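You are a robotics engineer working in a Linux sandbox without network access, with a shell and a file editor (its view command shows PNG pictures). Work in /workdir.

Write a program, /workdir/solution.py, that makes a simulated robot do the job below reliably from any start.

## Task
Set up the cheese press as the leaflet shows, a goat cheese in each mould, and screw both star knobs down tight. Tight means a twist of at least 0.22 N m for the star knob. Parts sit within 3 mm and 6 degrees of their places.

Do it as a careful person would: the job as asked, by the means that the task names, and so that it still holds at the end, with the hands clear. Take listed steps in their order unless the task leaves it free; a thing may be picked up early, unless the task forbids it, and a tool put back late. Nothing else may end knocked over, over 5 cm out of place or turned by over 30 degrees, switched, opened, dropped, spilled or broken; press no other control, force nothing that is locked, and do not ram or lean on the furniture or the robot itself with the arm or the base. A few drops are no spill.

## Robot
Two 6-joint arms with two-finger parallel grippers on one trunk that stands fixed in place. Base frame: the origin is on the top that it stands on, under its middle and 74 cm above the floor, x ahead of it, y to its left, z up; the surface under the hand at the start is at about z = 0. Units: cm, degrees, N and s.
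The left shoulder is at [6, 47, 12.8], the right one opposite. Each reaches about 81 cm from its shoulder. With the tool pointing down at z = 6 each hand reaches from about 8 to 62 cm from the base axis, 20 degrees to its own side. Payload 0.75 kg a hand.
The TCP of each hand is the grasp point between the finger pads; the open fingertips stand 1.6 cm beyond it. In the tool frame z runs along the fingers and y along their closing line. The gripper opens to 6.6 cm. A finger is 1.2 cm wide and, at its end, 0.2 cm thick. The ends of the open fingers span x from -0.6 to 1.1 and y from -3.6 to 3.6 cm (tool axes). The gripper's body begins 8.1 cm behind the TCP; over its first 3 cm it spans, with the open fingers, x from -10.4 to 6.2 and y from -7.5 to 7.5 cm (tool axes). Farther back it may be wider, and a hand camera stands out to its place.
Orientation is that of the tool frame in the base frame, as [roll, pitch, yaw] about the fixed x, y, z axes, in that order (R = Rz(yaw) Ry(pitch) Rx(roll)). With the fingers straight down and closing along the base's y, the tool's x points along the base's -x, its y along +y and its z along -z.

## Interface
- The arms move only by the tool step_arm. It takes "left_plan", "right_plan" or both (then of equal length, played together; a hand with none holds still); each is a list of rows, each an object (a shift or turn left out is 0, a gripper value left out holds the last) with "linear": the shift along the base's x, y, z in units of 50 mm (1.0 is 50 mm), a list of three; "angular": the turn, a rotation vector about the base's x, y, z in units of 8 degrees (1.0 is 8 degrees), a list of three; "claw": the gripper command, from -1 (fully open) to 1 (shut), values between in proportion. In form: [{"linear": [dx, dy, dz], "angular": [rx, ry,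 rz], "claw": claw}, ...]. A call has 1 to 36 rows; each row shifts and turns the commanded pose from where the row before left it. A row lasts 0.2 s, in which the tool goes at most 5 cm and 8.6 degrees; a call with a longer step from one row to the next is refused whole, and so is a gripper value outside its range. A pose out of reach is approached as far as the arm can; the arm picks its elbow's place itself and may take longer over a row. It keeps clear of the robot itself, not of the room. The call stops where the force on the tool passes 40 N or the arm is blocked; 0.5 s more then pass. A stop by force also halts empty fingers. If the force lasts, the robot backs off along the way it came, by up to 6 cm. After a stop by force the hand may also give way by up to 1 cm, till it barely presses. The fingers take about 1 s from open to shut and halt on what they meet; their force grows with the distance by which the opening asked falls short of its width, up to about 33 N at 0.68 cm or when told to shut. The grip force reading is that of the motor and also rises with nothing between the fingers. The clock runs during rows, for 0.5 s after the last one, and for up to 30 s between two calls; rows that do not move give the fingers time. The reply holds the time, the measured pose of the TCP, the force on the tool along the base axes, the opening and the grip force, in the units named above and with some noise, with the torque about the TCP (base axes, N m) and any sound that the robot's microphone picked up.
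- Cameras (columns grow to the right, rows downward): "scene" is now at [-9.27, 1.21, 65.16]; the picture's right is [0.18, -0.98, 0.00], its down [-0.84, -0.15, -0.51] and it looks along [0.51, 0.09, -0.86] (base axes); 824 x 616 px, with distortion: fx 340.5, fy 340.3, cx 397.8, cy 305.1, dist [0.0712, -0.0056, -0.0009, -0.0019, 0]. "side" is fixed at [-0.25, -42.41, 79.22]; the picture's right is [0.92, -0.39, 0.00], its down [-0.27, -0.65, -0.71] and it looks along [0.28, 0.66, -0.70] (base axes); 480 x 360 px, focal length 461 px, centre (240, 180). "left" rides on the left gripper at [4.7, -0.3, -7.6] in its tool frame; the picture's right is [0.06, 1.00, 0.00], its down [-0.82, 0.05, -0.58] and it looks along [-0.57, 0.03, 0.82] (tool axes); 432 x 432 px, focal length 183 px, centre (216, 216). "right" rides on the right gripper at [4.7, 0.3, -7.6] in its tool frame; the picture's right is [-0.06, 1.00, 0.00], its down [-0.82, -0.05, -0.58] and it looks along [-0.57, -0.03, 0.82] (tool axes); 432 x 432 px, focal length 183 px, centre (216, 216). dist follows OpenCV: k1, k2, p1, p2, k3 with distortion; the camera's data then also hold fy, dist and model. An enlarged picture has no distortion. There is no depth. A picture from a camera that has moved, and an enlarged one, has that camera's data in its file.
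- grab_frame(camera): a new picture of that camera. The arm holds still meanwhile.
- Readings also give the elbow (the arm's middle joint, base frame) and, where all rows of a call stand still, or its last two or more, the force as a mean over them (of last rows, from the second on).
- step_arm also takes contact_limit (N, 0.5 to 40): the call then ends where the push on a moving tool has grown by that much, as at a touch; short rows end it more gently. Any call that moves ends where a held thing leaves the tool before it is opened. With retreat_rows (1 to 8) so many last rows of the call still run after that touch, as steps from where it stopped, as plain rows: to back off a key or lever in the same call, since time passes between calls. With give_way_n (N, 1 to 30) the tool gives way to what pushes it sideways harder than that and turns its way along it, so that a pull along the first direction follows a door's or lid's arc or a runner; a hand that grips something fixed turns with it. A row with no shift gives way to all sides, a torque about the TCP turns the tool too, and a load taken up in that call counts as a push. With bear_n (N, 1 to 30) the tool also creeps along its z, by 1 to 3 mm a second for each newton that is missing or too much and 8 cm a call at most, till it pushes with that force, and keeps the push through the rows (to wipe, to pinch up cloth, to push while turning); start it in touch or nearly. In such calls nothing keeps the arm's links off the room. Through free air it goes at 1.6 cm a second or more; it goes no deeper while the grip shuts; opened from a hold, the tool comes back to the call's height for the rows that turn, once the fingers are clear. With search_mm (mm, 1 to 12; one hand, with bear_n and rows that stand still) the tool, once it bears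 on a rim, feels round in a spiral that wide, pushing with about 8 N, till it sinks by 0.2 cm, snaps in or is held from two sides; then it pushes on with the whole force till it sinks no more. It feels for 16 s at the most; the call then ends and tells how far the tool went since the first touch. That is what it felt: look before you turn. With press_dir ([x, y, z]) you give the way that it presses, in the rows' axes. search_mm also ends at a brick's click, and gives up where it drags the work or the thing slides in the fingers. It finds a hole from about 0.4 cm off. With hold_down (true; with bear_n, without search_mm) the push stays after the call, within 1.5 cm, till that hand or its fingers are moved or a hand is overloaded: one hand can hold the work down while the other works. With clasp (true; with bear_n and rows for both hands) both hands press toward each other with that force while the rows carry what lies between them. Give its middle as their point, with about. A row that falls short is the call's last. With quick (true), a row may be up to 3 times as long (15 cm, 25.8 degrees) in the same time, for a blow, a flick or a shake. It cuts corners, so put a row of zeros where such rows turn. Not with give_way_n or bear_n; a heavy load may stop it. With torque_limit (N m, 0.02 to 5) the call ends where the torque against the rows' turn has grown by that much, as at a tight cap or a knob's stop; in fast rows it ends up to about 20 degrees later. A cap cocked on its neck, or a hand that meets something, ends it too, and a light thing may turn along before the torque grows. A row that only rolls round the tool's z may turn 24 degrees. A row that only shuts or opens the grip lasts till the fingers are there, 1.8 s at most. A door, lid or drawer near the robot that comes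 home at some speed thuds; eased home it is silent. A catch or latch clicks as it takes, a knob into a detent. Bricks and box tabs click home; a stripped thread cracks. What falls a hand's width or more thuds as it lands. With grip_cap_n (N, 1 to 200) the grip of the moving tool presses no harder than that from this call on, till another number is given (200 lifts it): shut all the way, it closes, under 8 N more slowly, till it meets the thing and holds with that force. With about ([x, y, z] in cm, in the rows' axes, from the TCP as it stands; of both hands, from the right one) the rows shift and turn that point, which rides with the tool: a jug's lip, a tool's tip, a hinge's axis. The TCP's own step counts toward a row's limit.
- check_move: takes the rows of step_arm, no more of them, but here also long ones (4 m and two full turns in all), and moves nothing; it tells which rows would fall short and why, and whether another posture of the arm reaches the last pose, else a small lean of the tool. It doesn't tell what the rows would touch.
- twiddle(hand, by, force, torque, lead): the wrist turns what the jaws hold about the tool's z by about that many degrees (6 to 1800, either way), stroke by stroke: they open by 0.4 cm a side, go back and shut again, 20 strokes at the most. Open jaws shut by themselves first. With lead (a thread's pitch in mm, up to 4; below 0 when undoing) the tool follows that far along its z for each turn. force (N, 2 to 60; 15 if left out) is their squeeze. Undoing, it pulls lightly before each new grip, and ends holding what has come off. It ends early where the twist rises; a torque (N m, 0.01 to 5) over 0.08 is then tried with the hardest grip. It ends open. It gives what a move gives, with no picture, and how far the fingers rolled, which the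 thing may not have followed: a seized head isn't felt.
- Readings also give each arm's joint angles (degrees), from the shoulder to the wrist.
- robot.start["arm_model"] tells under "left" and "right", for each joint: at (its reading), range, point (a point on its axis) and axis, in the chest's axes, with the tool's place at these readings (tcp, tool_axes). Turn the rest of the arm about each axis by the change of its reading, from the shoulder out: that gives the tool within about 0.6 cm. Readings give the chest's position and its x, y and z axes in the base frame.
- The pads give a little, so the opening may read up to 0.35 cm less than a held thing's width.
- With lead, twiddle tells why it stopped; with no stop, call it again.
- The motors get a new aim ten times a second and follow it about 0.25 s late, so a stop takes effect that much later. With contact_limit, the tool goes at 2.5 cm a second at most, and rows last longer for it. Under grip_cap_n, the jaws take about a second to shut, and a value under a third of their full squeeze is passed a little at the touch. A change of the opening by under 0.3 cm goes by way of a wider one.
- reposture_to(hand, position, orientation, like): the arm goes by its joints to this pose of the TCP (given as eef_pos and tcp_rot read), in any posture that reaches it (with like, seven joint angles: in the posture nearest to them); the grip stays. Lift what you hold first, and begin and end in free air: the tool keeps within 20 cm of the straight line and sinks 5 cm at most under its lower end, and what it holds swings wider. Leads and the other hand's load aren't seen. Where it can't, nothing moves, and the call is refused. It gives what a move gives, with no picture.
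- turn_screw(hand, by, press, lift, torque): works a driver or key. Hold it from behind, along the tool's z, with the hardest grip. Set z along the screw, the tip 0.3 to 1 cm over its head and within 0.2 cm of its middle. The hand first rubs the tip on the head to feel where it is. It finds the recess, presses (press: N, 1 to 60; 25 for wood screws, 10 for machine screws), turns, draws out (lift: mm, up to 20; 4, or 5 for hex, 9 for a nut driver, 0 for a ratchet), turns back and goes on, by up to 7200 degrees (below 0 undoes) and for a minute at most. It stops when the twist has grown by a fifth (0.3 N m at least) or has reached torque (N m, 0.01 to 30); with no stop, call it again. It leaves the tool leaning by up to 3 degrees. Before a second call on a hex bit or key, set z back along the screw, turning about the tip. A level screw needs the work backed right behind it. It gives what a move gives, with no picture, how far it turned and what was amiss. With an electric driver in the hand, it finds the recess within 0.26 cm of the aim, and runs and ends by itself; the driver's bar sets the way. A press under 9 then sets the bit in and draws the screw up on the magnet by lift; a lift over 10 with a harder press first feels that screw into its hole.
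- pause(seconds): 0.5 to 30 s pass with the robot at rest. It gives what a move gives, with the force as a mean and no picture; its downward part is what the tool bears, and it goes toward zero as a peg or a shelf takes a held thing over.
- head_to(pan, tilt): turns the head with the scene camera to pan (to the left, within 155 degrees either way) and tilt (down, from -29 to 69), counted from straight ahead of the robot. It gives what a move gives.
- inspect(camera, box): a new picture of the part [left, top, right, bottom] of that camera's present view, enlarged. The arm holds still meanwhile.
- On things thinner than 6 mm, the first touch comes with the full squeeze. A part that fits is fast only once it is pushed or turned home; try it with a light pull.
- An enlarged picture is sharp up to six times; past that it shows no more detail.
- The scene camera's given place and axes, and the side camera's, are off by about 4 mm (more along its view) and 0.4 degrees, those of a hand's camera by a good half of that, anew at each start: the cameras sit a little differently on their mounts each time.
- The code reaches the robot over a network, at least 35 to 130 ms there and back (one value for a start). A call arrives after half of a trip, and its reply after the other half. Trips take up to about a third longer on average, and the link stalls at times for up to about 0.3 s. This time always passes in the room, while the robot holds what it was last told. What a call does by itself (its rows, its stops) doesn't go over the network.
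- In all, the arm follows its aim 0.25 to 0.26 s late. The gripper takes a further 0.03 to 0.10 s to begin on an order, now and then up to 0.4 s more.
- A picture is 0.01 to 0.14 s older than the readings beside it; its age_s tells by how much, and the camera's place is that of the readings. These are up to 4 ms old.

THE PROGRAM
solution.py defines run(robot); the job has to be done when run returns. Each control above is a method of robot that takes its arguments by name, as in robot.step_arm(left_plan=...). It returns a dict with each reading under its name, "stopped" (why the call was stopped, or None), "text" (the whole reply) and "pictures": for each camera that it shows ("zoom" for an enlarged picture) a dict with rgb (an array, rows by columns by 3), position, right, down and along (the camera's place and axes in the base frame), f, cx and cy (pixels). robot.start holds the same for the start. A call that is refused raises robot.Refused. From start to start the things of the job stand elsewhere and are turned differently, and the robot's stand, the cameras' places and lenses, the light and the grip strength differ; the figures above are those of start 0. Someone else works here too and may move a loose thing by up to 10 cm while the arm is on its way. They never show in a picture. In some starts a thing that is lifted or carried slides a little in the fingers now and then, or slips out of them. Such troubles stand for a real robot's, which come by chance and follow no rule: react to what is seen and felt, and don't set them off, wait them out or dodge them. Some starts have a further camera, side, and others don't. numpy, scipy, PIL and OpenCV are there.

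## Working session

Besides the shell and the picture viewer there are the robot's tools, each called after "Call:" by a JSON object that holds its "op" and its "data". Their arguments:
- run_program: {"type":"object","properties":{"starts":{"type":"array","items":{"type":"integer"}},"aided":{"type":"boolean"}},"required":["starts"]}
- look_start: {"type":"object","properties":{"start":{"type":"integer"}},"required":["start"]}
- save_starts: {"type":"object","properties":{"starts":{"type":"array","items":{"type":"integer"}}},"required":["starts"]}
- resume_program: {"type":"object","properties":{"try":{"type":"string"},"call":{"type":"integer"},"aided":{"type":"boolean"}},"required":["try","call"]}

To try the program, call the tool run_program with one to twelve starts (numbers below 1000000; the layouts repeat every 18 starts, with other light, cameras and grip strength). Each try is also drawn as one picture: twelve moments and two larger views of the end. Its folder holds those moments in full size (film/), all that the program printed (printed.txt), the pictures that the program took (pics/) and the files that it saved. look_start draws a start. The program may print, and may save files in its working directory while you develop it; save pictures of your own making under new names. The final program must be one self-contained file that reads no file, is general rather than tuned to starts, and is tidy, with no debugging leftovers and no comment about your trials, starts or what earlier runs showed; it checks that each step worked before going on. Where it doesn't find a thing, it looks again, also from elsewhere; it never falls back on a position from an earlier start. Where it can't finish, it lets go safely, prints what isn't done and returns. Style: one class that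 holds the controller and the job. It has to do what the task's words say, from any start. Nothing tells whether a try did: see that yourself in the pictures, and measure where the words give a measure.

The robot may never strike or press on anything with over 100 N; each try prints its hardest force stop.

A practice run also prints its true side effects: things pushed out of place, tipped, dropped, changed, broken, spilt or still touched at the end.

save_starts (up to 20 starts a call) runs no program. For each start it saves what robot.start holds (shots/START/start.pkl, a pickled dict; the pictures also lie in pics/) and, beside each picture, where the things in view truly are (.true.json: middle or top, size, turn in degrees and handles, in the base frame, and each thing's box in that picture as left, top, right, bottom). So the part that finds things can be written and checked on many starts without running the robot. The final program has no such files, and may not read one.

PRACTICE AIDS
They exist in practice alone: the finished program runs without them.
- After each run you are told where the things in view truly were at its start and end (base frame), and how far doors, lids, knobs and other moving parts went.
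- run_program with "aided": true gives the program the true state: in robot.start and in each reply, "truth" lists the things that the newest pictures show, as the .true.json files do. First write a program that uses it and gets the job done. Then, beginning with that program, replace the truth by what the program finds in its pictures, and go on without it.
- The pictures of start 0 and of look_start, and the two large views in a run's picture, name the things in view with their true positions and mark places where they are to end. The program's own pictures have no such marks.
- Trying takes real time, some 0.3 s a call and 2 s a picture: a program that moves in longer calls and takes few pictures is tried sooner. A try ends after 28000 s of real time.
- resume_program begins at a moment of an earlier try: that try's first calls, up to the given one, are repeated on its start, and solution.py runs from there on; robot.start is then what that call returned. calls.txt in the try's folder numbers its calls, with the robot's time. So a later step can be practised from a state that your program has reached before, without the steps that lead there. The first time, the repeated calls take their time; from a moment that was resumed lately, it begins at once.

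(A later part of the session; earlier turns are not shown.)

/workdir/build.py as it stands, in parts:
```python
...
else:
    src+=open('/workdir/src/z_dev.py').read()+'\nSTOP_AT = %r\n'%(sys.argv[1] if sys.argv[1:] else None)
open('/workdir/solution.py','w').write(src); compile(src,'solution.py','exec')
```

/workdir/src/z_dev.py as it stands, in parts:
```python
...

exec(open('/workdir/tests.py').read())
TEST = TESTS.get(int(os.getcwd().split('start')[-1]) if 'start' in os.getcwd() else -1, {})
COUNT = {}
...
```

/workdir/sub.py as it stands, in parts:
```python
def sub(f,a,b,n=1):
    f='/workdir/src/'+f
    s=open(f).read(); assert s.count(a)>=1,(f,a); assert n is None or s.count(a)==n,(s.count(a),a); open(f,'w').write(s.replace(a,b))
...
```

```bash
cd /workdir && ls runs | tail -3 && grep -c "slide_free" solution.py && cat tests.py && tail -42 src/z_dev.py | head -30
```

```text
021_start49
021_start50
021_start51
3
TESTS={47:dict(stop='mould',limit=400),
 60:dict(only='bar',slide=('bar',(-0.5,-4,0)),drops=[('bar',1,.25)],limit=400),
 61:dict(only='bar',drops=[('bar',1,.45)],limit=400),
 62:dict(only='bar',drops=[('bar',1,.6)],limit=400),
 63:dict(only='knob',drops=[('knob',1,.25)],limit=380,stop='tighten'),
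 64:dict(only='knob',drops=[('knob',1,.4)],limit=380,stop='tighten'),
 65:dict(only='knob',drops=[('knob',1,.55)],limit=380,stop='tighten'),
 66:dict(only='knob',drops=[('knob',1,.7)],limit=380,stop='tighten'),
 67:dict(only='knob',drops=[('knob',1,.1)],limit=380,stop='tighten'),
 68:dict(drops=[('plate',1,.5),('mould',1,.5)],limit=420),
 69:dict(drops=[('plate',1,.7),('mould',2,.7)],limit=420),
 70:dict(drops=[('plate',1,.6),('cheese',1,.6)],limit=420),
}


def _trouble(self, way):
    kind, arm = way.slot.kind, way.arm
    COUNT[kind] = COUNT.get(kind, 0) + 1
    for k, n, share in TEST.get('drops', []):
        if (k, n) == (kind, COUNT[kind]):
            cost, facing = self.stance_at(arm, way.slot, arm.grip)
            goal = shifted(facing, (0, 0, way.slot.mouth + 3.5)) @ arm.grip
            path = self.route(arm, arm.q, posture_at(arm, goal))
            self.play(arm, path[:max(1, int(share * len(path)))])
            self.log('DROP', kind, arm.held.T[:3, 3])
            self.robot.step_arm(**{arm.name + '_plan': [{'claw': -1}]})
            self.step(arm, [{'claw': 1}])
    if TEST.get('only') == 'bar' and way.slot.on:
        raise SystemExit


CheesePress.record, CheesePress.trouble = _record, _trouble
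CheesePress.log, CheesePress.draw, CheesePress.checkpoint = _log, _draw, _checkpoint


def run(robot):
    robot = Counter(robot)
    job = CheesePress(robot)
    if TEST.get('only'):
        job.slots = [s for s in job.slots if s.kind in ('base', TEST['only'])]
    try:
        if robot.start['clock'] > 0:
            here = np.array(robot.start['left_eef_pos'] + robot.start['right_eef_pos'])
```

```bash
cd /workdir && python3 - <<'EOF'
from sub import sub
sub('z_dev.py',"exec(open('/workdir/tests.py').read())\n","")
s=open('build.py').read().replace("src+=open('/workdir/src/z_dev.py').read()","src+=open('/workdir/tests.py').read()+open('/workdir/src/z_dev.py').read()")
open('build.py','w').write(s)
EOF
python3 build.py && grep -n "^TESTS" solution.py && df -h /workdir | tail -1
```

```text
1956:TESTS={47:dict(stop='mould',limit=400),
/dev/vda        252G  6.6G   75G   9% /
```

Call:
{"op": "run_program", "data": {"starts": [47,60,61,62,63,64,65,66,67,68,69,70]}}

```text
start 47: the program ran to its end; ended at 55 s after 56 calls; force stops 0; side effects: none; picture: runs/022_start47/film.png
truly, at the start (base frame, cm): press base middle [19.4, 4.1, 9.4], turned -96.0 degrees; drain plate middle [34.5, -4.1, 1.5], turned -91.0 degrees; cheese mould middle [12.8, 25.0, 2.8], turned -87.0 degrees; goat cheese middle [20.0, 36.0, 3.1], turned -92.0 degrees; follower middle [18.6, 47.3, 2.0], turned -121.0 degrees; cheese mould middle [28.8, 25.1, 2.8], turned -83.0 degrees; goat cheese middle [28.0, 35.7, 3.1], turned -92.0 degrees; follower middle [30.1, 47.8, 2.0], turned -91.0 degrees; cheese mould middle [36.8, 24.9, 2.8], turned -106.0 degrees; goat cheese middle [36.0, 35.5, 3.1], turned -92.0 degrees; follower middle [45.4, 39.7, 2.0], turned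 -77.0 degrees; press bar middle [47.0, 4.5, 0.8], turned -90.0 degrees; spring collar middle [27.9, -22.7, 0.4], turned -98.0 degrees; spring collar middle [42.0, 2.9, 0.4], turned -93.0 degrees; spring middle [36.2, 15.0, 1.8], turned -99.0 degrees; spring collar middle [42.0, -2.1, 0.4], turned -74.0 degrees
truly, at the end (base frame, cm): press base middle [19.4, 4.1, 9.4], turned -96.0 degrees; drain plate middle [19.4, 4.2, 3.9], turned -96.0 degrees; cheese mould middle [12.8, 25.0, 2.8], turned -87.0 degrees; goat cheese middle [20.0, 36.0, 3.1], turned -92.0 degrees; follower middle [18.6, 47.3, 2.0], turned -121.0 degrees; cheese mould middle [28.8, 25.1, 2.8], turned -83.0 degrees; goat cheese middle [28.0, 35.7, 3.1], turned -92.0 degrees; follower middle [30.1, 47.8, 2.0], turned -91.0 degrees; cheese mould middle [36.8, 24.9, 2.8], turned -106.0 degrees; goat cheese middle [36.0, 35.5, 3.1], turned -92.0 degrees; follower middle [45.4, 39.7, 2.0], turned -77.0 degrees; press bar middle [47.0, 4.5, 0.8], turned -90.0 degrees; spring collar middle [27.9, -22.7, 0.4], turned -98.0 degrees; spring collar middle [42.0, 2.9, 0.4], turned -93.0 degrees; spring middle [36.2, 15.0, 1.8], turned -99.0 degrees; spring collar middle [42.0, -2.1, 0.4], turned -74.0 degrees

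start 60: the program ran to its end; ended at 415 s after 166 calls; force stops 1, the hardest at 44 N; side effects: none; picture: runs/022_start60/film.png
truly, at the start (base frame, cm): press base middle [17.4, 5.9, 9.4], turned -89.0 degrees; drain plate middle [32.9, 2.2, 1.5], turned -100.0 degrees; cheese mould middle [18.2, 26.3, 2.8], turned -87.0 degrees; goat cheese middle [20.6, 35.1, 3.1], turned -88.0 degrees; follower middle [19.4, 44.6, 2.0], turned -109.0 degrees; cheese mould middle [29.2, 26.1, 2.8], turned -84.0 degrees; goat cheese middle [28.6, 35.4, 3.1], turned -88.0 degrees; follower middle [28.5, 45.4, 2.0], turned -113.0 degrees; cheese mould middle [36.5, 26.6, 2.8], turned -90.0 degrees; goat cheese middle [36.6, 35.6, 3.1], turned -88.0 degrees; follower middle [47.6, 41.1, 2.0], turned -103.0 degrees; press bar middle [46.1, -0.6, 0.8], turned -90.0 degrees; spring collar middle [34.5, -20.8, 0.4], turned -65.0 degrees; spring collar middle [40.9, 2.5, 0.4], turned -90.0 degrees; spring middle [40.5, 15.4, 1.8], turned -94.0 degrees; spring collar middle [40.8, -5.4, 0.4], turned -88.0 degrees
truly, at the end (base frame, cm): press base middle [17.4, 5.9, 9.4], turned -89.0 degrees; drain plate middle [32.9, 2.2, 1.5], turned -100.0 degrees; cheese mould middle [18.2, 26.3, 2.8], turned -87.0 degrees; goat cheese middle [20.6, 35.1, 3.1], turned -88.0 degrees; follower middle [19.4, 44.6, 2.0], turned -109.0 degrees; cheese mould middle [29.2, 26.1, 2.8], turned -84.0 degrees; goat cheese middle [28.6, 35.4, 3.1], turned -88.0 degrees; follower middle [28.5, 45.4, 2.0], turned -113.0 degrees; cheese mould middle [36.5, 26.6, 2.8], turned -90.0 degrees; goat cheese middle [36.6, 35.6, 3.1], turned -88.0 degrees; follower middle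 [47.6, 41.1, 2.0], turned -103.0 degrees; press bar middle [42.1, 1.4, 1.7], turned -109.0 degrees; spring collar middle [34.5, -20.8, 0.4], turned -65.0 degrees; spring collar middle [40.3, 2.7, 0.4], turned -87.0 degrees; spring middle [39.8, 16.4, 1.8], turned -15.0 degrees; spring collar middle [37.8, -4.5, 0.4], turned -87.0 degrees

start 61: the program ran to its end; ended at 88 s after 61 calls; force stops 0; side effects: cp bar is still touched; picture: runs/022_start61/film.png
truly, at the start (base frame, cm): press base middle [18.1, 4.7, 9.4], turned -103.0 degrees; drain plate middle [33.2, 1.6, 1.5], turned -95.0 degrees; cheese mould middle [14.7, 26.8, 2.8], turned -104.0 degrees; goat cheese middle [24.2, 35.5, 3.1], turned -87.0 degrees; follower middle [14.8, 35.8, 2.0], turned -77.0 degrees; cheese mould middle [29.1, 26.3, 2.8], turned -93.0 degrees; goat cheese middle [32.2, 36.0, 3.1], turned -87.0 degrees; follower middle [20.5, 47.0, 2.0], turned -90.0 degrees; cheese mould middle [39.8, 26.3, 2.8], turned -98.0 degrees; goat cheese middle [40.1, 36.4, 3.1], turned -87.0 degrees; follower middle [36.3, 46.7, 2.0], turned -76.0 degrees; press bar middle [47.0, 4.5, 0.8], turned -90.0 degrees; spring collar middle [39.3, -15.7, 0.4], turned -73.0 degrees; spring collar middle [40.5, 3.2, 0.4], turned -86.0 degrees; spring middle [36.8, 17.4, 1.8], turned -119.0 degrees; spring collar middle [41.5, -6.0, 0.4], turned -77.0 degrees
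truly, at the end (base frame, cm): press base middle [18.1, 4.7, 9.4], turned -103.0 degrees; drain plate middle [33.2, 1.6, 1.5], turned -95.0 degrees; cheese mould middle [14.7, 26.8, 2.8], turned -104.0 degrees; goat cheese middle [24.2, 35.5, 3.1], turned -87.0 degrees; follower middle [14.8, 35.8, 2.0], turned -77.0 degrees; cheese mould middle [29.1, 26.3, 2.8], turned -93.0 degrees; goat cheese middle [32.2, 36.0, 3.1], turned -87.0 degrees; follower middle [20.5, 47.0, 2.0], turned -90.0 degrees; cheese mould middle [39.8, 26.3, 2.8], turned -98.0 degrees; goat cheese middle [40.1, 36.4, 3.1], turned -87.0 degrees; follower middle [36.3, 46.7, 2.0], turned -76.0 degrees; press bar middle [44.4, 0.7, 3.7], turned -68.0 degrees; spring collar middle [39.4, -15.9, 0.4], turned -74.0 degrees; spring collar middle [40.5, 3.2, 0.4], turned -86.0 degrees; spring middle [34.6, 20.1, 0.9], turned -139.0 degrees; spring collar middle [41.6, -6.0, 0.4], turned -75.0 degrees

start 62: the program ran to its end; ended at 123 s after 76 calls; force stops 0; side effects: cp bar is still touched; picture: runs/022_start62/film.png
truly, at the start (base frame, cm): press base middle [16.9, 3.4, 9.4], turned -74.0 degrees; drain plate middle [33.0, 0.2, 1.5], turned -94.0 degrees; cheese mould middle [16.7, 26.0, 2.8], turned -65.0 degrees; goat cheese middle [19.0, 36.3, 3.1], turned -88.0 degrees; follower middle [20.3, 46.6, 2.0], turned -64.0 degrees; cheese mould middle [25.4, 26.5, 2.8], turned -69.0 degrees; goat cheese middle [27.0, 36.5, 3.1], turned -88.0 degrees; follower middle [28.7, 45.3, 2.0], turned -94.0 degrees; cheese mould middle [34.4, 26.5, 2.8], turned -97.0 degrees; goat cheese middle [35.0, 36.7, 3.1], turned -88.0 degrees; follower middle [37.0,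 49.8, 2.0], turned -118.0 degrees; press bar middle [46.5, -0.2, 0.8], turned -91.0 degrees; spring collar middle [29.6, -21.0, 0.4], turned -103.0 degrees; spring collar middle [40.2, 3.6, 0.4], turned -81.0 degrees; spring middle [39.6, 15.5, 1.8], turned -123.0 degrees; spring collar middle [40.7, -1.5, 0.4], turned -90.0 degrees
truly, at the end (base frame, cm): press base middle [16.9, 3.4, 9.4], turned -74.0 degrees; drain plate middle [33.3, 0.3, 1.5], turned -93.0 degrees; cheese mould middle [16.7, 26.0, 2.8], turned -65.0 degrees; goat cheese middle [19.0, 36.3, 3.1], turned -88.0 degrees; follower middle [20.3, 46.6, 2.0], turned -64.0 degrees; cheese mould middle [25.4, 26.5, 2.8], turned -69.0 degrees; goat cheese middle [27.0, 36.5, 3.1], turned -88.0 degrees; follower middle [28.7, 45.3, 2.0], turned -94.0 degrees; cheese mould middle [34.4, 26.5, 2.8], turned -97.0 degrees; goat cheese middle [35.0, 36.7, 3.1], turned -88.0 degrees; follower middle [37.0, 49.8, 2.0], turned -118.0 degrees; press bar middle [27.9, -1.8, 3.8], turned -86.0 degrees; spring collar middle [29.6, -21.0, 0.4], turned -103.0 degrees; spring collar middle [40.2, 3.6, 0.4], turned -81.0 degrees; spring middle [39.6, 15.5, 1.8], turned -123.0 degrees; spring collar middle [40.7, -1.5, 0.4], turned -90.0 degrees

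start 63: the program ran to its end; ended at 300 s after 237 calls; force stops 0; side effects: none; picture: runs/022_start63/film.png
truly, at the start (base frame, cm): press base middle [20.5, 5.4, 9.4], turned -95.0 degrees; drain plate middle [33.2, -2.2, 1.5], turned -92.0 degrees; cheese mould middle [8.6, 15.8, 2.8], turned -107.0 degrees; goat cheese middle [19.1, 36.0, 3.1], turned -89.0 degrees; follower middle [19.7, 49.9, 2.0], turned -103.0 degrees; cheese mould middle [26.9, 26.1, 2.8], turned -93.0 degrees; goat cheese middle [27.1, 36.2, 3.1], turned -89.0 degrees; follower middle [28.7, 47.9, 2.0], turned -86.0 degrees; cheese mould middle [35.8, 25.7, 2.8], turned -80.0 degrees; goat cheese middle [35.1, 36.4, 3.1], turned -89.0 degrees; follower middle [46.1, 41.9, 2.0], turned -109.0 degrees; press bar middle [47.0, 0.0, 0.8], turned -93.0 degrees; spring collar middle [37.5, -16.8, 0.4], turned -60.0 degrees; spring collar middle [40.7, 3.8, 0.4], turned -94.0 degrees; spring middle [38.4, 14.2, 1.8], turned -90.0 degrees; spring collar middle [40.1, -1.5, 0.4], turned -84.0 degrees
truly, at the end (base frame, cm): press base middle [20.6, 5.5, 9.4], turned -95.0 degrees; drain plate middle [33.2, -2.2, 1.5], turned -92.0 degrees; cheese mould middle [8.6, 15.8, 2.8], turned -107.0 degrees; goat cheese middle [19.1, 36.0, 3.1], turned -89.0 degrees; follower middle [19.7, 49.9, 2.0], turned -103.0 degrees; cheese mould middle [26.9, 26.1, 2.8], turned -93.0 degrees; goat cheese middle [27.1, 36.2, 3.1], turned -89.0 degrees; follower middle [28.7, 47.9, 2.0], turned -86.0 degrees; cheese mould middle [35.8, 25.7, 2.8], turned -80.0 degrees; goat cheese middle [35.1, 36.4, 3.1], turned -89.0 degrees; follower middle [46.1, 41.9, 2.0], turned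 -109.0 degrees; press bar middle [47.0, 0.0, 0.8], turned -93.0 degrees; spring collar middle [37.5, -16.8, 0.4], turned -60.0 degrees; spring collar middle [40.7, 3.8, 0.4], turned -94.0 degrees; spring middle [38.2, 14.5, 1.8], turned -85.0 degrees; spring collar middle [40.1, -1.5, 0.4], turned -84.0 degrees

start 64: the program ran to its end; ended at 39 s after 35 calls; force stops 0; side effects: cp knob1 is still touched; picture: runs/022_start64/film.png
truly, at the start (base frame, cm): press base middle [20.0, 4.7, 9.4], turned -98.0 degrees; drain plate middle [34.1, 0.3, 1.5], turned -91.0 degrees; cheese mould middle [16.1, 25.5, 2.8], turned -86.0 degrees; goat cheese middle [21.3, 36.7, 3.1], turned -91.0 degrees; follower middle [10.4, 35.1, 2.0], turned -76.0 degrees; cheese mould middle [26.9, 25.7, 2.8], turned -82.0 degrees; goat cheese middle [29.3, 36.6, 3.1], turned -91.0 degrees; follower middle [28.1, 45.4, 2.0], turned -73.0 degrees; cheese mould middle [35.4, 25.3, 2.8], turned -111.0 degrees; goat cheese middle [37.3, 36.4, 3.1], turned -91.0 degrees; follower middle [37.8, 49.0, 2.0], turned -118.0 degrees; press bar middle [47.5, 3.3, 0.8], turned -90.0 degrees; spring collar middle [34.9, -20.0, 0.4], turned -82.0 degrees; spring collar middle [42.3, 3.6, 0.4], turned -100.0 degrees; spring middle [43.1, 14.6, 1.8], turned -76.0 degrees; spring collar middle [29.7, -16.1, 0.4], turned -122.0 degrees
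truly, at the end (base frame, cm): press base middle [20.0, 4.7, 9.4], turned -98.0 degrees; drain plate middle [34.1, 0.3, 1.5], turned -91.0 degrees; cheese mould middle [16.1, 25.5, 2.8], turned -86.0 degrees; goat cheese middle [21.3, 36.7, 3.1], turned -91.0 degrees; follower middle [10.4, 35.1, 2.0], turned -76.0 degrees; cheese mould middle [26.9, 25.7, 2.8], turned -82.0 degrees; goat cheese middle [29.3, 36.6, 3.1], turned -91.0 degrees; follower middle [28.1, 45.4, 2.0], turned -73.0 degrees; cheese mould middle [35.4, 25.3, 2.8], turned -111.0 degrees; goat cheese middle [37.3, 36.4, 3.1], turned -91.0 degrees; follower middle [37.8, 49.0, 2.0], turned -118.0 degrees; press bar middle [47.5, 3.3, 0.8], turned -90.0 degrees; spring collar middle [34.9, -20.0, 0.4], turned -82.0 degrees; spring collar middle [42.3, 3.6, 0.4], turned -100.0 degrees; spring middle [43.1, 14.6, 1.8], turned -76.0 degrees; spring collar middle [29.7, -16.1, 0.4], turned -122.0 degrees

start 65: the program ran to its end; ended at 42 s after 36 calls; force stops 0; side effects: cp knob1 is still touched; picture: runs/022_start65/film.png
truly, at the start (base frame, cm): press base middle [19.4, 4.1, 9.4], turned -96.0 degrees; drain plate middle [34.5, -4.2, 1.5], turned -91.0 degrees; cheese mould middle [12.8, 25.0, 2.8], turned -87.0 degrees; goat cheese middle [20.0, 36.0, 3.1], turned -92.0 degrees; follower middle [18.6, 47.2, 2.0], turned -121.0 degrees; cheese mould middle [28.9, 25.1, 2.8], turned -83.0 degrees; goat cheese middle [28.0, 35.7, 3.1], turned -92.0 degrees; follower middle [30.1, 47.8, 2.0], turned -91.0 degrees; cheese mould middle [36.8, 24.9, 2.8], turned -106.0 degrees; goat cheese middle [36.0, 35.5, 3.1], turned -92.0 degrees; follower middle [45.4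, 39.7, 2.0], turned -77.0 degrees; press bar middle [47.0, 4.5, 0.8], turned -90.0 degrees; spring collar middle [27.9, -22.7, 0.4], turned -98.0 degrees; spring collar middle [42.0, 2.9, 0.4], turned -93.0 degrees; spring middle [36.2, 15.0, 1.8], turned -99.0 degrees; spring collar middle [42.0, -2.1, 0.4], turned -74.0 degrees
truly, at the end (base frame, cm): press base middle [19.4, 4.1, 9.4], turned -96.0 degrees; drain plate middle [34.5, -4.2, 1.5], turned -91.0 degrees; cheese mould middle [12.8, 25.0, 2.8], turned -87.0 degrees; goat cheese middle [20.0, 36.0, 3.1], turned -92.0 degrees; follower middle [18.6, 47.2, 2.0], turned -121.0 degrees; cheese mould middle [28.9, 25.1, 2.8], turned -83.0 degrees; goat cheese middle [28.0, 35.7, 3.1], turned -92.0 degrees; follower middle [30.1, 47.8, 2.0], turned -91.0 degrees; cheese mould middle [36.8, 24.9, 2.8], turned -106.0 degrees; goat cheese middle [36.0, 35.5, 3.1], turned -92.0 degrees; follower middle [45.4, 39.7, 2.0], turned -77.0 degrees; press bar middle [47.0, 4.5, 0.8], turned -90.0 degrees; spring collar middle [27.9, -22.7, 0.4], turned -98.0 degrees; spring collar middle [42.0, 2.9, 0.4], turned -93.0 degrees; spring middle [36.2, 15.0, 1.8], turned -99.0 degrees; spring collar middle [42.0, -2.1, 0.4], turned -74.0 degrees

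start 66: the program ran to its end; ended at 396 s after 177 calls; force stops 0; side effects: none; picture: runs/022_start66/film.png
truly, at the start (base frame, cm): press base middle [21.7, 2.9, 9.4], turned -94.0 degrees; drain plate middle [34.2, -0.4, 1.5], turned -88.0 degrees; cheese mould middle [6.1, 15.6, 2.8], turned -127.0 degrees; goat cheese middle [24.9, 35.5, 3.1], turned -91.0 degrees; follower middle [19.9, 49.3, 2.0], turned -98.0 degrees; cheese mould middle [29.1, 24.9, 2.8], turned -76.0 degrees; goat cheese middle [32.9, 35.3, 3.1], turned -91.0 degrees; follower middle [27.4, 44.7, 2.0], turned -71.0 degrees; cheese mould middle [37.7, 26.4, 2.8], turned -83.0 degrees; goat cheese middle [40.9, 35.2, 3.1], turned -91.0 degrees; follower middle [41.4, 46.8, 2.0], turned -115.0 degrees; press bar middle [45.9, 3.8, 0.8], turned -90.0 degrees; spring collar middle [37.7, -14.7, 0.4], turned -81.0 degrees; spring collar middle [40.8, 3.8, 0.4], turned -90.0 degrees; spring middle [40.8, 13.7, 1.8], turned -91.0 degrees; spring collar middle [40.7, -1.2, 0.4], turned -92.0 degrees
truly, at the end (base frame, cm): press base middle [21.7, 2.9, 9.4], turned -94.0 degrees; drain plate middle [34.2, -0.4, 1.5], turned -88.0 degrees; cheese mould middle [6.1, 15.6, 2.8], turned -127.0 degrees; goat cheese middle [24.9, 35.5, 3.1], turned -91.0 degrees; follower middle [19.9, 49.3, 2.0], turned -98.0 degrees; cheese mould middle [29.1, 24.9, 2.8], turned -76.0 degrees; goat cheese middle [32.9, 35.3, 3.1], turned -91.0 degrees; follower middle [27.4, 44.7, 2.0], turned -71.0 degrees; cheese mould middle [37.7, 26.4, 2.8], turned -83.0 degrees; goat cheese middle [40.9, 35.2, 3.1], turned -91.0 degrees; follower middle [41.4, 46.8, 2.0], turned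 -115.0 degrees; press bar middle [45.9, 3.8, 0.8], turned -90.0 degrees; spring collar middle [37.7, -14.7, 0.4], turned -81.0 degrees; spring collar middle [40.8, 3.8, 0.4], turned -90.0 degrees; spring middle [40.8, 13.7, 1.8], turned -91.0 degrees; spring collar middle [40.7, -1.2, 0.4], turned -92.0 degrees

start 67: the program ran to its end; ended at 36 s after 32 calls; force stops 0; side effects: cp knob1 is still touched; picture: runs/022_start67/film.png
truly, at the start (base frame, cm): press base middle [17.8, 5.7, 9.4], turned -94.0 degrees; drain plate middle [31.1, -4.6, 1.5], turned -84.0 degrees; cheese mould middle [14.5, 27.6, 2.8], turned -93.0 degrees; goat cheese middle [21.7, 36.6, 3.1], turned -91.0 degrees; follower middle [19.1, 49.1, 2.0], turned -125.0 degrees; cheese mould middle [23.7, 26.4, 2.8], turned -92.0 degrees; goat cheese middle [29.7, 36.4, 3.1], turned -91.0 degrees; follower middle [30.0, 46.7, 2.0], turned -87.0 degrees; cheese mould middle [35.6, 25.2, 2.8], turned -92.0 degrees; goat cheese middle [37.7, 36.2, 3.1], turned -91.0 degrees; follower middle [38.9, 46.2, 2.0], turned -74.0 degrees; press bar middle [47.0, 4.5, 0.8], turned -90.0 degrees; spring collar middle [41.4, -11.9, 0.4], turned -93.0 degrees; spring collar middle [39.6, 1.5, 0.4], turned -97.0 degrees; spring middle [31.1, 11.7, 1.8], turned -114.0 degrees; spring collar middle [41.6, -3.9, 0.4], turned -83.0 degrees
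truly, at the end (base frame, cm): press base middle [17.8, 5.7, 9.4], turned -94.0 degrees; drain plate middle [31.1, -4.6, 1.5], turned -84.0 degrees; cheese mould middle [14.5, 27.6, 2.8], turned -93.0 degrees; goat cheese middle [21.7, 36.6, 3.1], turned -91.0 degrees; follower middle [19.1, 49.1, 2.0], turned -125.0 degrees; cheese mould middle [23.7, 26.4, 2.8], turned -92.0 degrees; goat cheese middle [29.7, 36.4, 3.1], turned -91.0 degrees; follower middle [30.0, 46.7, 2.0], turned -87.0 degrees; cheese mould middle [35.6, 25.2, 2.8], turned -92.0 degrees; goat cheese middle [37.7, 36.2, 3.1], turned -91.0 degrees; follower middle [38.9, 46.2, 2.0], turned -74.0 degrees; press bar middle [47.0, 4.5, 0.8], turned -90.0 degrees; spring collar middle [41.4, -11.9, 0.4], turned -93.0 degrees; spring collar middle [39.6, 1.5, 0.4], turned -97.0 degrees; spring middle [31.1, 11.7, 1.8], turned -114.0 degrees; spring collar middle [41.6, -3.9, 0.4], turned -83.0 degrees

start 68: the program ran to its end; ended at 423 s after 397 calls; force stops 0; side effects: none; picture: runs/022_start68/film.png
truly, at the start (base frame, cm): press base middle [21.9, 1.3, 9.4], turned -87.0 degrees; drain plate middle [33.6, -1.4, 1.5], turned -86.0 degrees; cheese mould middle [10.9, 25.5, 2.8], turned -115.0 degrees; goat cheese middle [15.0, 36.4, 3.1], turned -90.0 degrees; follower middle [20.6, 49.2, 2.0], turned -66.0 degrees; cheese mould middle [20.2, 22.4, 2.8], turned -98.0 degrees; goat cheese middle [23.0, 36.3, 3.1], turned -90.0 degrees; follower middle [28.9, 46.9, 2.0], turned -120.0 degrees; cheese mould middle [35.1, 25.5, 2.8], turned -86.0 degrees; goat cheese middle [31.0, 36.3, 3.1], turned -90.0 degrees; follower middle [42.8, 47.6, 2.0], turned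 -121.0 degrees; press bar middle [46.3, 4.0, 0.8], turned -87.0 degrees; spring collar middle [31.6, -19.2, 0.4], turned -119.0 degrees; spring collar middle [40.7, 1.2, 0.4], turned -87.0 degrees; spring middle [38.9, 14.8, 1.8], turned -86.0 degrees; spring collar middle [40.7, -6.3, 0.4], turned -84.0 degrees
truly, at the end (base frame, cm): press base middle [21.9, 1.3, 9.4], turned -87.0 degrees; drain plate middle [21.9, 1.3, 3.9], turned -88.0 degrees; cheese mould middle [22.2, -5.3, 5.6], turned -43.0 degrees; goat cheese middle [15.0, 36.4, 3.1], turned -90.0 degrees; follower middle [20.6, 49.2, 2.0], turned -66.0 degrees; cheese mould middle [21.6, 7.9, 5.6], turned -36.0 degrees; goat cheese middle [22.3, -5.3, 5.1], turned -131.0 degrees; follower middle [28.9, 46.9, 2.0], turned -120.0 degrees; cheese mould middle [22.0, 1.3, 5.6], turned -110.0 degrees; goat cheese middle [21.9, 1.3, 5.1], turned -114.0 degrees; follower middle [42.8, 47.6, 2.0], turned -121.0 degrees; press bar middle [46.3, 4.0, 0.8], turned -87.0 degrees; spring collar middle [31.6, -19.2, 0.4], turned -119.0 degrees; spring collar middle [40.7, 1.2, 0.4], turned -87.0 degrees; spring middle [38.9, 14.8, 1.8], turned -86.0 degrees; spring collar middle [40.7, -6.3, 0.4], turned -84.0 degrees

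start 69: the program ran to its end; ended at 431 s after 396 calls; force stops 0; side effects: none; picture: runs/022_start69/film.png
truly, at the start (base frame, cm): press base middle [20.2, 5.6, 9.4], turned -82.0 degrees; drain plate middle [34.1, -1.0, 1.5], turned -93.0 degrees; cheese mould middle [20.7, 27.0, 2.8], turned -86.0 degrees; goat cheese middle [17.2, 35.9, 3.1], turned -90.0 degrees; follower middle [21.6, 50.0, 2.0], turned -78.0 degrees; cheese mould middle [28.2, 27.3, 2.8], turned -95.0 degrees; goat cheese middle [25.2, 36.0, 3.1], turned -90.0 degrees; follower middle [29.9, 45.3, 2.0], turned -107.0 degrees; cheese mould middle [38.6, 25.8, 2.8], turned -93.0 degrees; goat cheese middle [33.2, 36.0, 3.1], turned -90.0 degrees; follower middle [37.1, 49.2, 2.0], turned -70.0 degrees; press bar middle [45.7, 4.3, 0.8], turned -90.0 degrees; spring collar middle [35.1, -16.9, 0.4], turned -91.0 degrees; spring collar middle [40.9, 2.5, 0.4], turned -90.0 degrees; spring middle [41.0, 13.7, 1.8], turned -99.0 degrees; spring collar middle [40.9, -3.4, 0.4], turned -93.0 degrees
truly, at the end (base frame, cm): press base middle [20.2, 5.6, 9.4], turned -82.0 degrees; drain plate middle [20.3, 5.7, 4.4], turned -79.0 degrees; cheese mould middle [20.7, 27.0, 2.8], turned -86.0 degrees; goat cheese middle [17.2, 35.9, 3.1], turned -90.0 degrees; follower middle [21.6, 50.0, 2.0], turned -78.0 degrees; cheese mould middle [20.4, 5.8, 6.1], turned -130.0 degrees; goat cheese middle [25.2, 36.0, 3.1], turned -90.0 degrees; follower middle [29.9, 45.3, 2.0], turned -107.0 degrees; cheese mould middle [19.0, 12.1, 6.1], turned -17.0 degrees; goat cheese middle [33.2, 36.0, 3.1], turned -90.0 degrees; follower middle [37.1, 49.2, 2.0], turned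 -70.0 degrees; press bar middle [45.7, 4.3, 0.8], turned -90.0 degrees; spring collar middle [35.1, -16.9, 0.4], turned -91.0 degrees; spring collar middle [40.9, 2.5, 0.4], turned -90.0 degrees; spring middle [41.0, 13.7, 1.8], turned -99.0 degrees; spring collar middle [40.9, -3.4, 0.4], turned -93.0 degrees

start 70: the program ran to its end; ended at 428 s after 389 calls; force stops 0; side effects: none; picture: runs/022_start70/film.png
truly, at the start (base frame, cm): press base middle [21.7, 3.9, 9.4], turned -98.0 degrees; drain plate middle [38.7, 2.5, 1.5], turned -86.0 degrees; cheese mould middle [21.0, 26.9, 2.8], turned -69.0 degrees; goat cheese middle [25.5, 36.0, 3.1], turned -90.0 degrees; follower middle [21.4, 46.6, 2.0], turned -94.0 degrees; cheese mould middle [33.9, 26.3, 2.8], turned -85.0 degrees; goat cheese middle [33.5, 36.0, 3.1], turned -90.0 degrees; follower middle [30.3, 46.1, 2.0], turned -88.0 degrees; cheese mould middle [44.3, 25.8, 2.8], turned -120.0 degrees; goat cheese middle [41.5, 36.0, 3.1], turned -90.0 degrees; follower middle [51.7, 33.4, 2.0], turned -81.0 degrees; press bar middle [52.0, 4.5, 0.8], turned -90.0 degrees; spring collar middle [38.5, -21.1, 0.4], turned -74.0 degrees; spring collar middle [46.0, 3.4, 0.4], turned -104.0 degrees; spring middle [45.1, 13.3, 1.8], turned -86.0 degrees; spring collar middle [36.5, -13.4, 0.4], turned -101.0 degrees
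truly, at the end (base frame, cm): press base middle [21.7, 3.9, 9.4], turned -98.0 degrees; drain plate middle [21.8, 3.8, 3.9], turned -98.0 degrees; cheese mould middle [22.7, 10.3, 5.6], turned -92.0 degrees; goat cheese middle [20.7, -2.7, 5.1], turned -129.0 degrees; follower middle [21.4, 46.6, 2.0], turned -94.0 degrees; cheese mould middle [21.8, 3.7, 5.6], turned -112.0 degrees; goat cheese middle [22.7, 10.4, 5.1], turned -146.0 degrees; follower middle [30.3, 46.1, 2.0], turned -88.0 degrees; cheese mould middle [20.9, -2.7, 5.6], turned -147.0 degrees; goat cheese middle [21.6, 3.6, 5.1], turned -147.0 degrees; follower middle [51.7, 33.4, 2.0], turned -81.0 degrees; press bar middle [52.0, 4.5, 0.8], turned -90.0 degrees; spring collar middle [38.5, -21.1, 0.4], turned -74.0 degrees; spring collar middle [46.0, 3.4, 0.4], turned -104.0 degrees; spring middle [45.1, 13.3, 1.8], turned -86.0 degrees; spring collar middle [36.5, -13.4, 0.4], turned -101.0 degrees
```

```bash
cd /workdir && for s in 64 65 67; do echo "== $s"; tail -14 runs/022_start$s/log.txt | cut -c1-170; done; for s in 47 60 61 62; do echo "== $s"; grep -vE "lower|steer|press |in hand| look " runs/022_start$s/log.txt | cut -c1-150 | head -48; done
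```

```text
== 64
    action(*arguments)
    ~~~~~~^^^^^^^^^^^^
  File "solution.py", line 1919, in advance
    self.fill(self.open_slots()[0])
    ~~~~~~~~~^^^^^^^^^^^^^^^^^^^^^^
  File "solution.py", line 1787, in fill
    self.trouble(way)  # DBG
    ~~~~~~~~~~~~^^^^^
  File "solution.py", line 2069, in _trouble
    self.play(arm, path[:max(1, int(share * len(path)))])
                                            ~~~^^^^^^
TypeError: object of type 'NoneType' has no len()

END 35 39.2
== 65
    action(*arguments)
    ~~~~~~^^^^^^^^^^^^
  File "solution.py", line 1919, in advance
    self.fill(self.open_slots()[0])
    ~~~~~~~~~^^^^^^^^^^^^^^^^^^^^^^
  File "solution.py", line 1787, in fill
    self.trouble(way)  # DBG
    ~~~~~~~~~~~~^^^^^
  File "solution.py", line 2069, in _trouble
    self.play(arm, path[:max(1, int(share * len(path)))])
                                            ~~~^^^^^^
TypeError: object of type 'NoneType' has no len()

END 36 41.8
== 67
    action(*arguments)
    ~~~~~~^^^^^^^^^^^^
  File "solution.py", line 1919, in advance
    self.fill(self.open_slots()[0])
    ~~~~~~~~~^^^^^^^^^^^^^^^^^^^^^^
  File "solution.py", line 1787, in fill
    self.trouble(way)  # DBG
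    ~~~~~~~~~~~~^^^^^
  File "solution.py", line 2069, in _trouble
    self.play(arm, path[:max(1, int(share * len(path)))])
                                            ~~~^^^^^^
TypeError: object of type 'NoneType' has no len()

END 32 35.8
== 47
   6    7 leaflet [50.56 13.51] 0.95
  10    7 survey {} bas(19.3,4.4):0.81 pla(34.3,-3.7):0.97 bar(46.8,5.0):0.95 boa(27.7,36.1):0.73 mou(28.6,25.4):0.90 mou(12.5,25.2):0.93 mou(36.5,25.
  11   14 ======== checkpoint plate
  11   14 plan plate loose right cost 0.5 [34.35 -3.69] yaw 90 [ 0.17  0.   -0.98] 
  14   20 mount right [ 0.04  0.13 -0.24  0.    0.    0.  ] 1.0
  28   33   gripped plate 6.16 23.2
  39   41    head [-0.02 -0.1   0.05  0.03  0.01  0.01] 0.96 81
  42   43    head [-0.01 -0.05 -0.02 -0.01 -0.01  0.08] 1.0 79
  51   50   sunk plate (0, 0, 0) z 0.1 left 0.15
  55   53   examine plate True free 0.98 dz 0.02 tilt 0.4 seated 0.98 [ 0.02 -0.  ]
  56   55 ======== checkpoint mould
END 56 55.0
== 60
   6   10 leaflet [50.67 13.28] 0.89
  10   10 survey {} bas(16.8,6.0):0.83 pla(32.2,2.2):0.99 bar(45.3,-0.8):0.97 boa(28.2,35.3):0.71 mou(28.7,26.0):0.92 mou(17.8,26.3):0.83 mou(36.0,26.
  11   17 ======== checkpoint bar
  11   17 way out bar right cost 2.8 [45.3  -0.77  1.6 ] [0.75 1.3  0.  ] [ 0.18  0.18 -0.97]
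  14   22 mount right [-0.1  -0.07  0.1   0.    0.    0.  ] 0.95
  20   34   slid [-1.02 -2.48  0.17] [7.5, 11.4, 8.3]
  24   41 survey {} bas(16.8,6.0):0.85 pla(32.2,2.2):0.98 boa(28.2,35.3):0.63 mou(28.7,26.0):0.93 mou(17.8,26.3):0.82 mou(36.0,26.5):0.81 che(28.2,35.
  24   41 plan bar loose right cost 3.6 [44.62 -2.5 ] yaw 90 [ 0.41 -0.08 -0.91] 
  37   57   gripped bar 3.4 21.0
  41   60 DROP bar [40.52  0.64  6.95]
  43   63 MISHAP the bar has slipped out of the fingers
Trouble: the bar has slipped out of the fingers.
  49   73    gone spring [39.87 15.24  0.  ] 0.03
  49   73    gone collar [40.02 -5.54  0.  ] 0.27
  49   73    stray bar 0.75 [43.64  0.32  1.55] [ 0.22 -0.12  0.97]
  49   73 survey {} bas(16.8,6.0):0.84 pla(32.2,2.2):0.99 boa(28.2,35.3):0.62 mou(28.7,26.0):0.92 mou(17.7,26.3):0.82 mou(35.9,26.5):0.81 che(28.2,35.
  50   91 ======== checkpoint bar
  53   97 mount left [-0.12 -0.04  0.51  0.    0.    0.  ] 0.94
  57  103    stray bar 0.93 [43.98 -0.84  1.07] [ 0.28 -0.07  0.96]
  62  120   examine bar False free 0.46 dz 1.30 tilt 17.5 seated 0.12 [ 0.09 -0.02]
  63  122 ======== checkpoint bar
  63  122 plan bar stray right cost 4.7 [43.74 -0.47] yaw 78 [ 0.41 -0.14 -0.9 ] 
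  66  126 MISHAP the bar is not where it was
Trouble: the bar is not where it was.
  71  136    gone bar [43.74 -0.47  1.3 ] 0.19
  71  136    stray bar 0.72 [39.85  0.94  6.26] [ 0.32 -0.14  0.94]
  71  136 survey {} bas(16.8,6.0):0.85 pla(32.1,2.2):0.98 boa(28.1,35.3):0.64 mou(28.7,26.0):0.93 mou(17.7,26.3):0.81 mou(35.9,26.5):0.82 che(28.2,35.
  72  156 ======== checkpoint bar
  75  162    stray bar 0.71 [44.08  0.11  1.04] [ 0.34 -0.07  0.94]
  79  171   examine bar False free 0.90 dz -0.02 tilt 19.4 seated 0.54 [-0.09  0.02]
  80  172 ======== checkpoint bar
  80  172 way out bar right cost 2.7 [44.53 -0.17  1.49] [-0. -6.  0.] [ 0.18  0.18 -0.97]
  89  202   slid [ 0.31 -1.95 -1.27] [7.6, 16.8, 8.7]
  93  209    gone collar [38.93 -5.2   0.  ] 0.4
  93  209    stray bar 0.67 [40.71  3.02  3.34] [ 0.29 -0.19  0.94]
  93  209 survey {'bar': 1} bas(16.8,6.0):0.85 pla(32.1,2.2):0.98 boa(28.1,35.3):0.60 mou(28.7,26.0):0.92 mou(17.7,26.3):0.83 mou(35.9,26.5):0.82 che(
  94  224 ======== checkpoint bar
  97  231    stray bar 0.81 [39.08  1.82  3.55] [-0.05 -0.21  0.98]
 102  242 ======== checkpoint bar
 102  242 plan bar stray left cost 2.7 [39.86  2.22] yaw -100 [ 0.28  0.08 -0.96] 
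 105  247 MISHAP the bar is not where it was
Trouble: the bar is not where it was.
 110  257    gone bar [39.86  2.22  2.76] 0.41
 110  257    stray bar 0.71 [41.63  1.25  1.36] [ 0.26 -0.1   0.96]
 110  257 survey {} bas(16.8,6.0):0.85 pla(32.1,2.2):0.98 boa(28.1,35.3):0.63 mou(28.7,26.0):0.92 mou(17.7,26.3):0.83 mou(35.9,26.5):0.79 che(28.2,35.
 111  272 ======== checkpoint bar
 114  279    stray bar 0.9 [41.9   1.24  1.31] [ 0.27 -0.1   0.96]
 118  287   examine bar False free 0.86 dz 0.30 tilt 15.9 seated 0.53 [ 0.16 -0.06]
== 61
   6    7 leaflet [51.5 13.6] 0.98
  10    7 survey {} bas(17.7,4.6):0.85 pla(32.8,1.5):0.99 bar(46.5,4.4):1.00 boa(31.8,35.9):0.86 mou(28.7,26.2):0.85 mou(14.3,26.7):0.90 mou(39.4,26.2
  11   14 ======== checkpoint bar
  11   14 plan bar loose left cost 2.1 [46.54  4.41] yaw -90 [ 0.28  0.08 -0.96] 
  14   19 mount left [-0.09 -0.06  0.02  0.    0.    0.  ] 0.88
  29   35   gripped bar 3.4 22.0
  33   39 DROP bar [36.17  1.3  11.42]
  35   41 MISHAP the bar has slipped out of the fingers
Trouble: the bar has slipped out of the fingers.
  41   52    gone spring [36.48 17.34  0.  ] 0.0
  41   52    gone knob [31.25 18.73  0.  ] 0.45
  41   52    gone collar [41.19 12.63  0.  ] 0.22
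  41   52    stray collar 0.72 [33.57 18.24  1.27] [ 0.39 -0.92  0.11]
  41   52    stray spring 0.87 [34.09 18.82  2.06] [-0.54 -0.21  0.81]
  41   52    stray knob 0.78 [31.83 18.87  1.42] [-0.76 -0.14  0.64]
  41   52 survey {} bas(17.7,4.6):0.87 pla(32.8,1.5):0.99 boa(31.8,35.9):0.85 mou(28.7,26.2):0.83 mou(14.3,26.7):0.92 mou(39.4,26.2):0.79 che(39.9,36.
  42   68 ======== checkpoint bar
  42   68 plan bar loose left cost 2.5 [44.44  0.59] yaw -69 [ 0.28  0.08 -0.96] 
  58   87   gripped bar 3.48 22.2
END 61 87.8
== 62
   6    7 leaflet [51.18 13.11] 0.92
  10    7 survey {} bas(16.6,3.4):0.75 pla(32.6,0.4):0.98 bar(46.1,0.0):0.96 boa(26.5,36.7):0.66 mou(16.3,26.1):0.95 mou(25.0,26.6):0.91 mou(33.9,26.6
  11   14 ======== checkpoint bar
  11   14 plan bar loose left cost 3.6 [46.11  0.03] yaw -90 [ 0.28  0.15 -0.95] 
  14   20 mount left [ 0.05 -0.12  0.06  0.    0.    0.  ] 0.84
  32   40   gripped bar 3.48 32.0
  36   44 DROP bar [27.19 -1.3  16.42]
  38   47 MISHAP the bar has slipped out of the fingers
Trouble: the bar has slipped out of the fingers.
  44   58    stray bar 0.92 [27.74 -1.73  1.34] [-0.29 -0.02  0.96]
  44   58 survey {} bas(16.7,3.5):0.86 pla(32.9,0.5):0.83 boa(26.5,36.7):0.63 mou(16.3,26.1):0.96 mou(25.0,26.6):0.91 mou(33.9,26.6):0.73 che(26.6,36.
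  45   76 ======== checkpoint bar
  48   82 mount right [ 0.02  0.19 -0.34  0.    0.    0.  ] 0.93
  52   86    stray bar 0.99 [27.67 -1.6   1.48] [-0.31  0.    0.95]
  56   94   examine bar False free 0.95 dz 0.77 tilt 16.7 seated 0.46 [-0.15 -0.3 ]
  57   97 ======== checkpoint bar
  57   97 plan bar stray left cost 3.2 [27.89 -1.68] yaw -86 [ 0.14 -0.15 -0.98] 
  73  121   gripped bar 3.34 32.3
END 76 122.4
```

```bash
cd /workdir && wc -l src/*.py && cat tests.py && ls runs | tail -15
```

```text
   249 src/a2_find.py
   438 src/a_vision.py
   256 src/b_arm.py
  1012 src/c_job.py
   132 src/z_dev.py
  2087 total
TESTS={47:dict(stop='mould',limit=400),
 60:dict(only='bar',slide=('bar',(-0.5,-4,0)),drops=[('bar',1,.25)],limit=400),
 61:dict(only='bar',drops=[('bar',1,.45)],limit=400),
 62:dict(only='bar',drops=[('bar',1,.6)],limit=400),
 63:dict(only='knob',drops=[('knob',1,.25)],limit=380,stop='tighten'),
 64:dict(only='knob',drops=[('knob',1,.4)],limit=380,stop='tighten'),
 65:dict(only='knob',drops=[('knob',1,.55)],limit=380,stop='tighten'),
 66:dict(only='knob',drops=[('knob',1,.7)],limit=380,stop='tighten'),
 67:dict(only='knob',drops=[('knob',1,.1)],limit=380,stop='tighten'),
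 68:dict(drops=[('plate',1,.5),('mould',1,.5)],limit=420),
 69:dict(drops=[('plate',1,.7),('mould',2,.7)],limit=420),
 70:dict(drops=[('plate',1,.6),('cheese',1,.6)],limit=420),
}
021_start49
021_start50
021_start51
022_start47
022_start60
022_start61
022_start62
022_start63
022_start64
022_start65
022_start66
022_start67
022_start68
022_start69
022_start70
```

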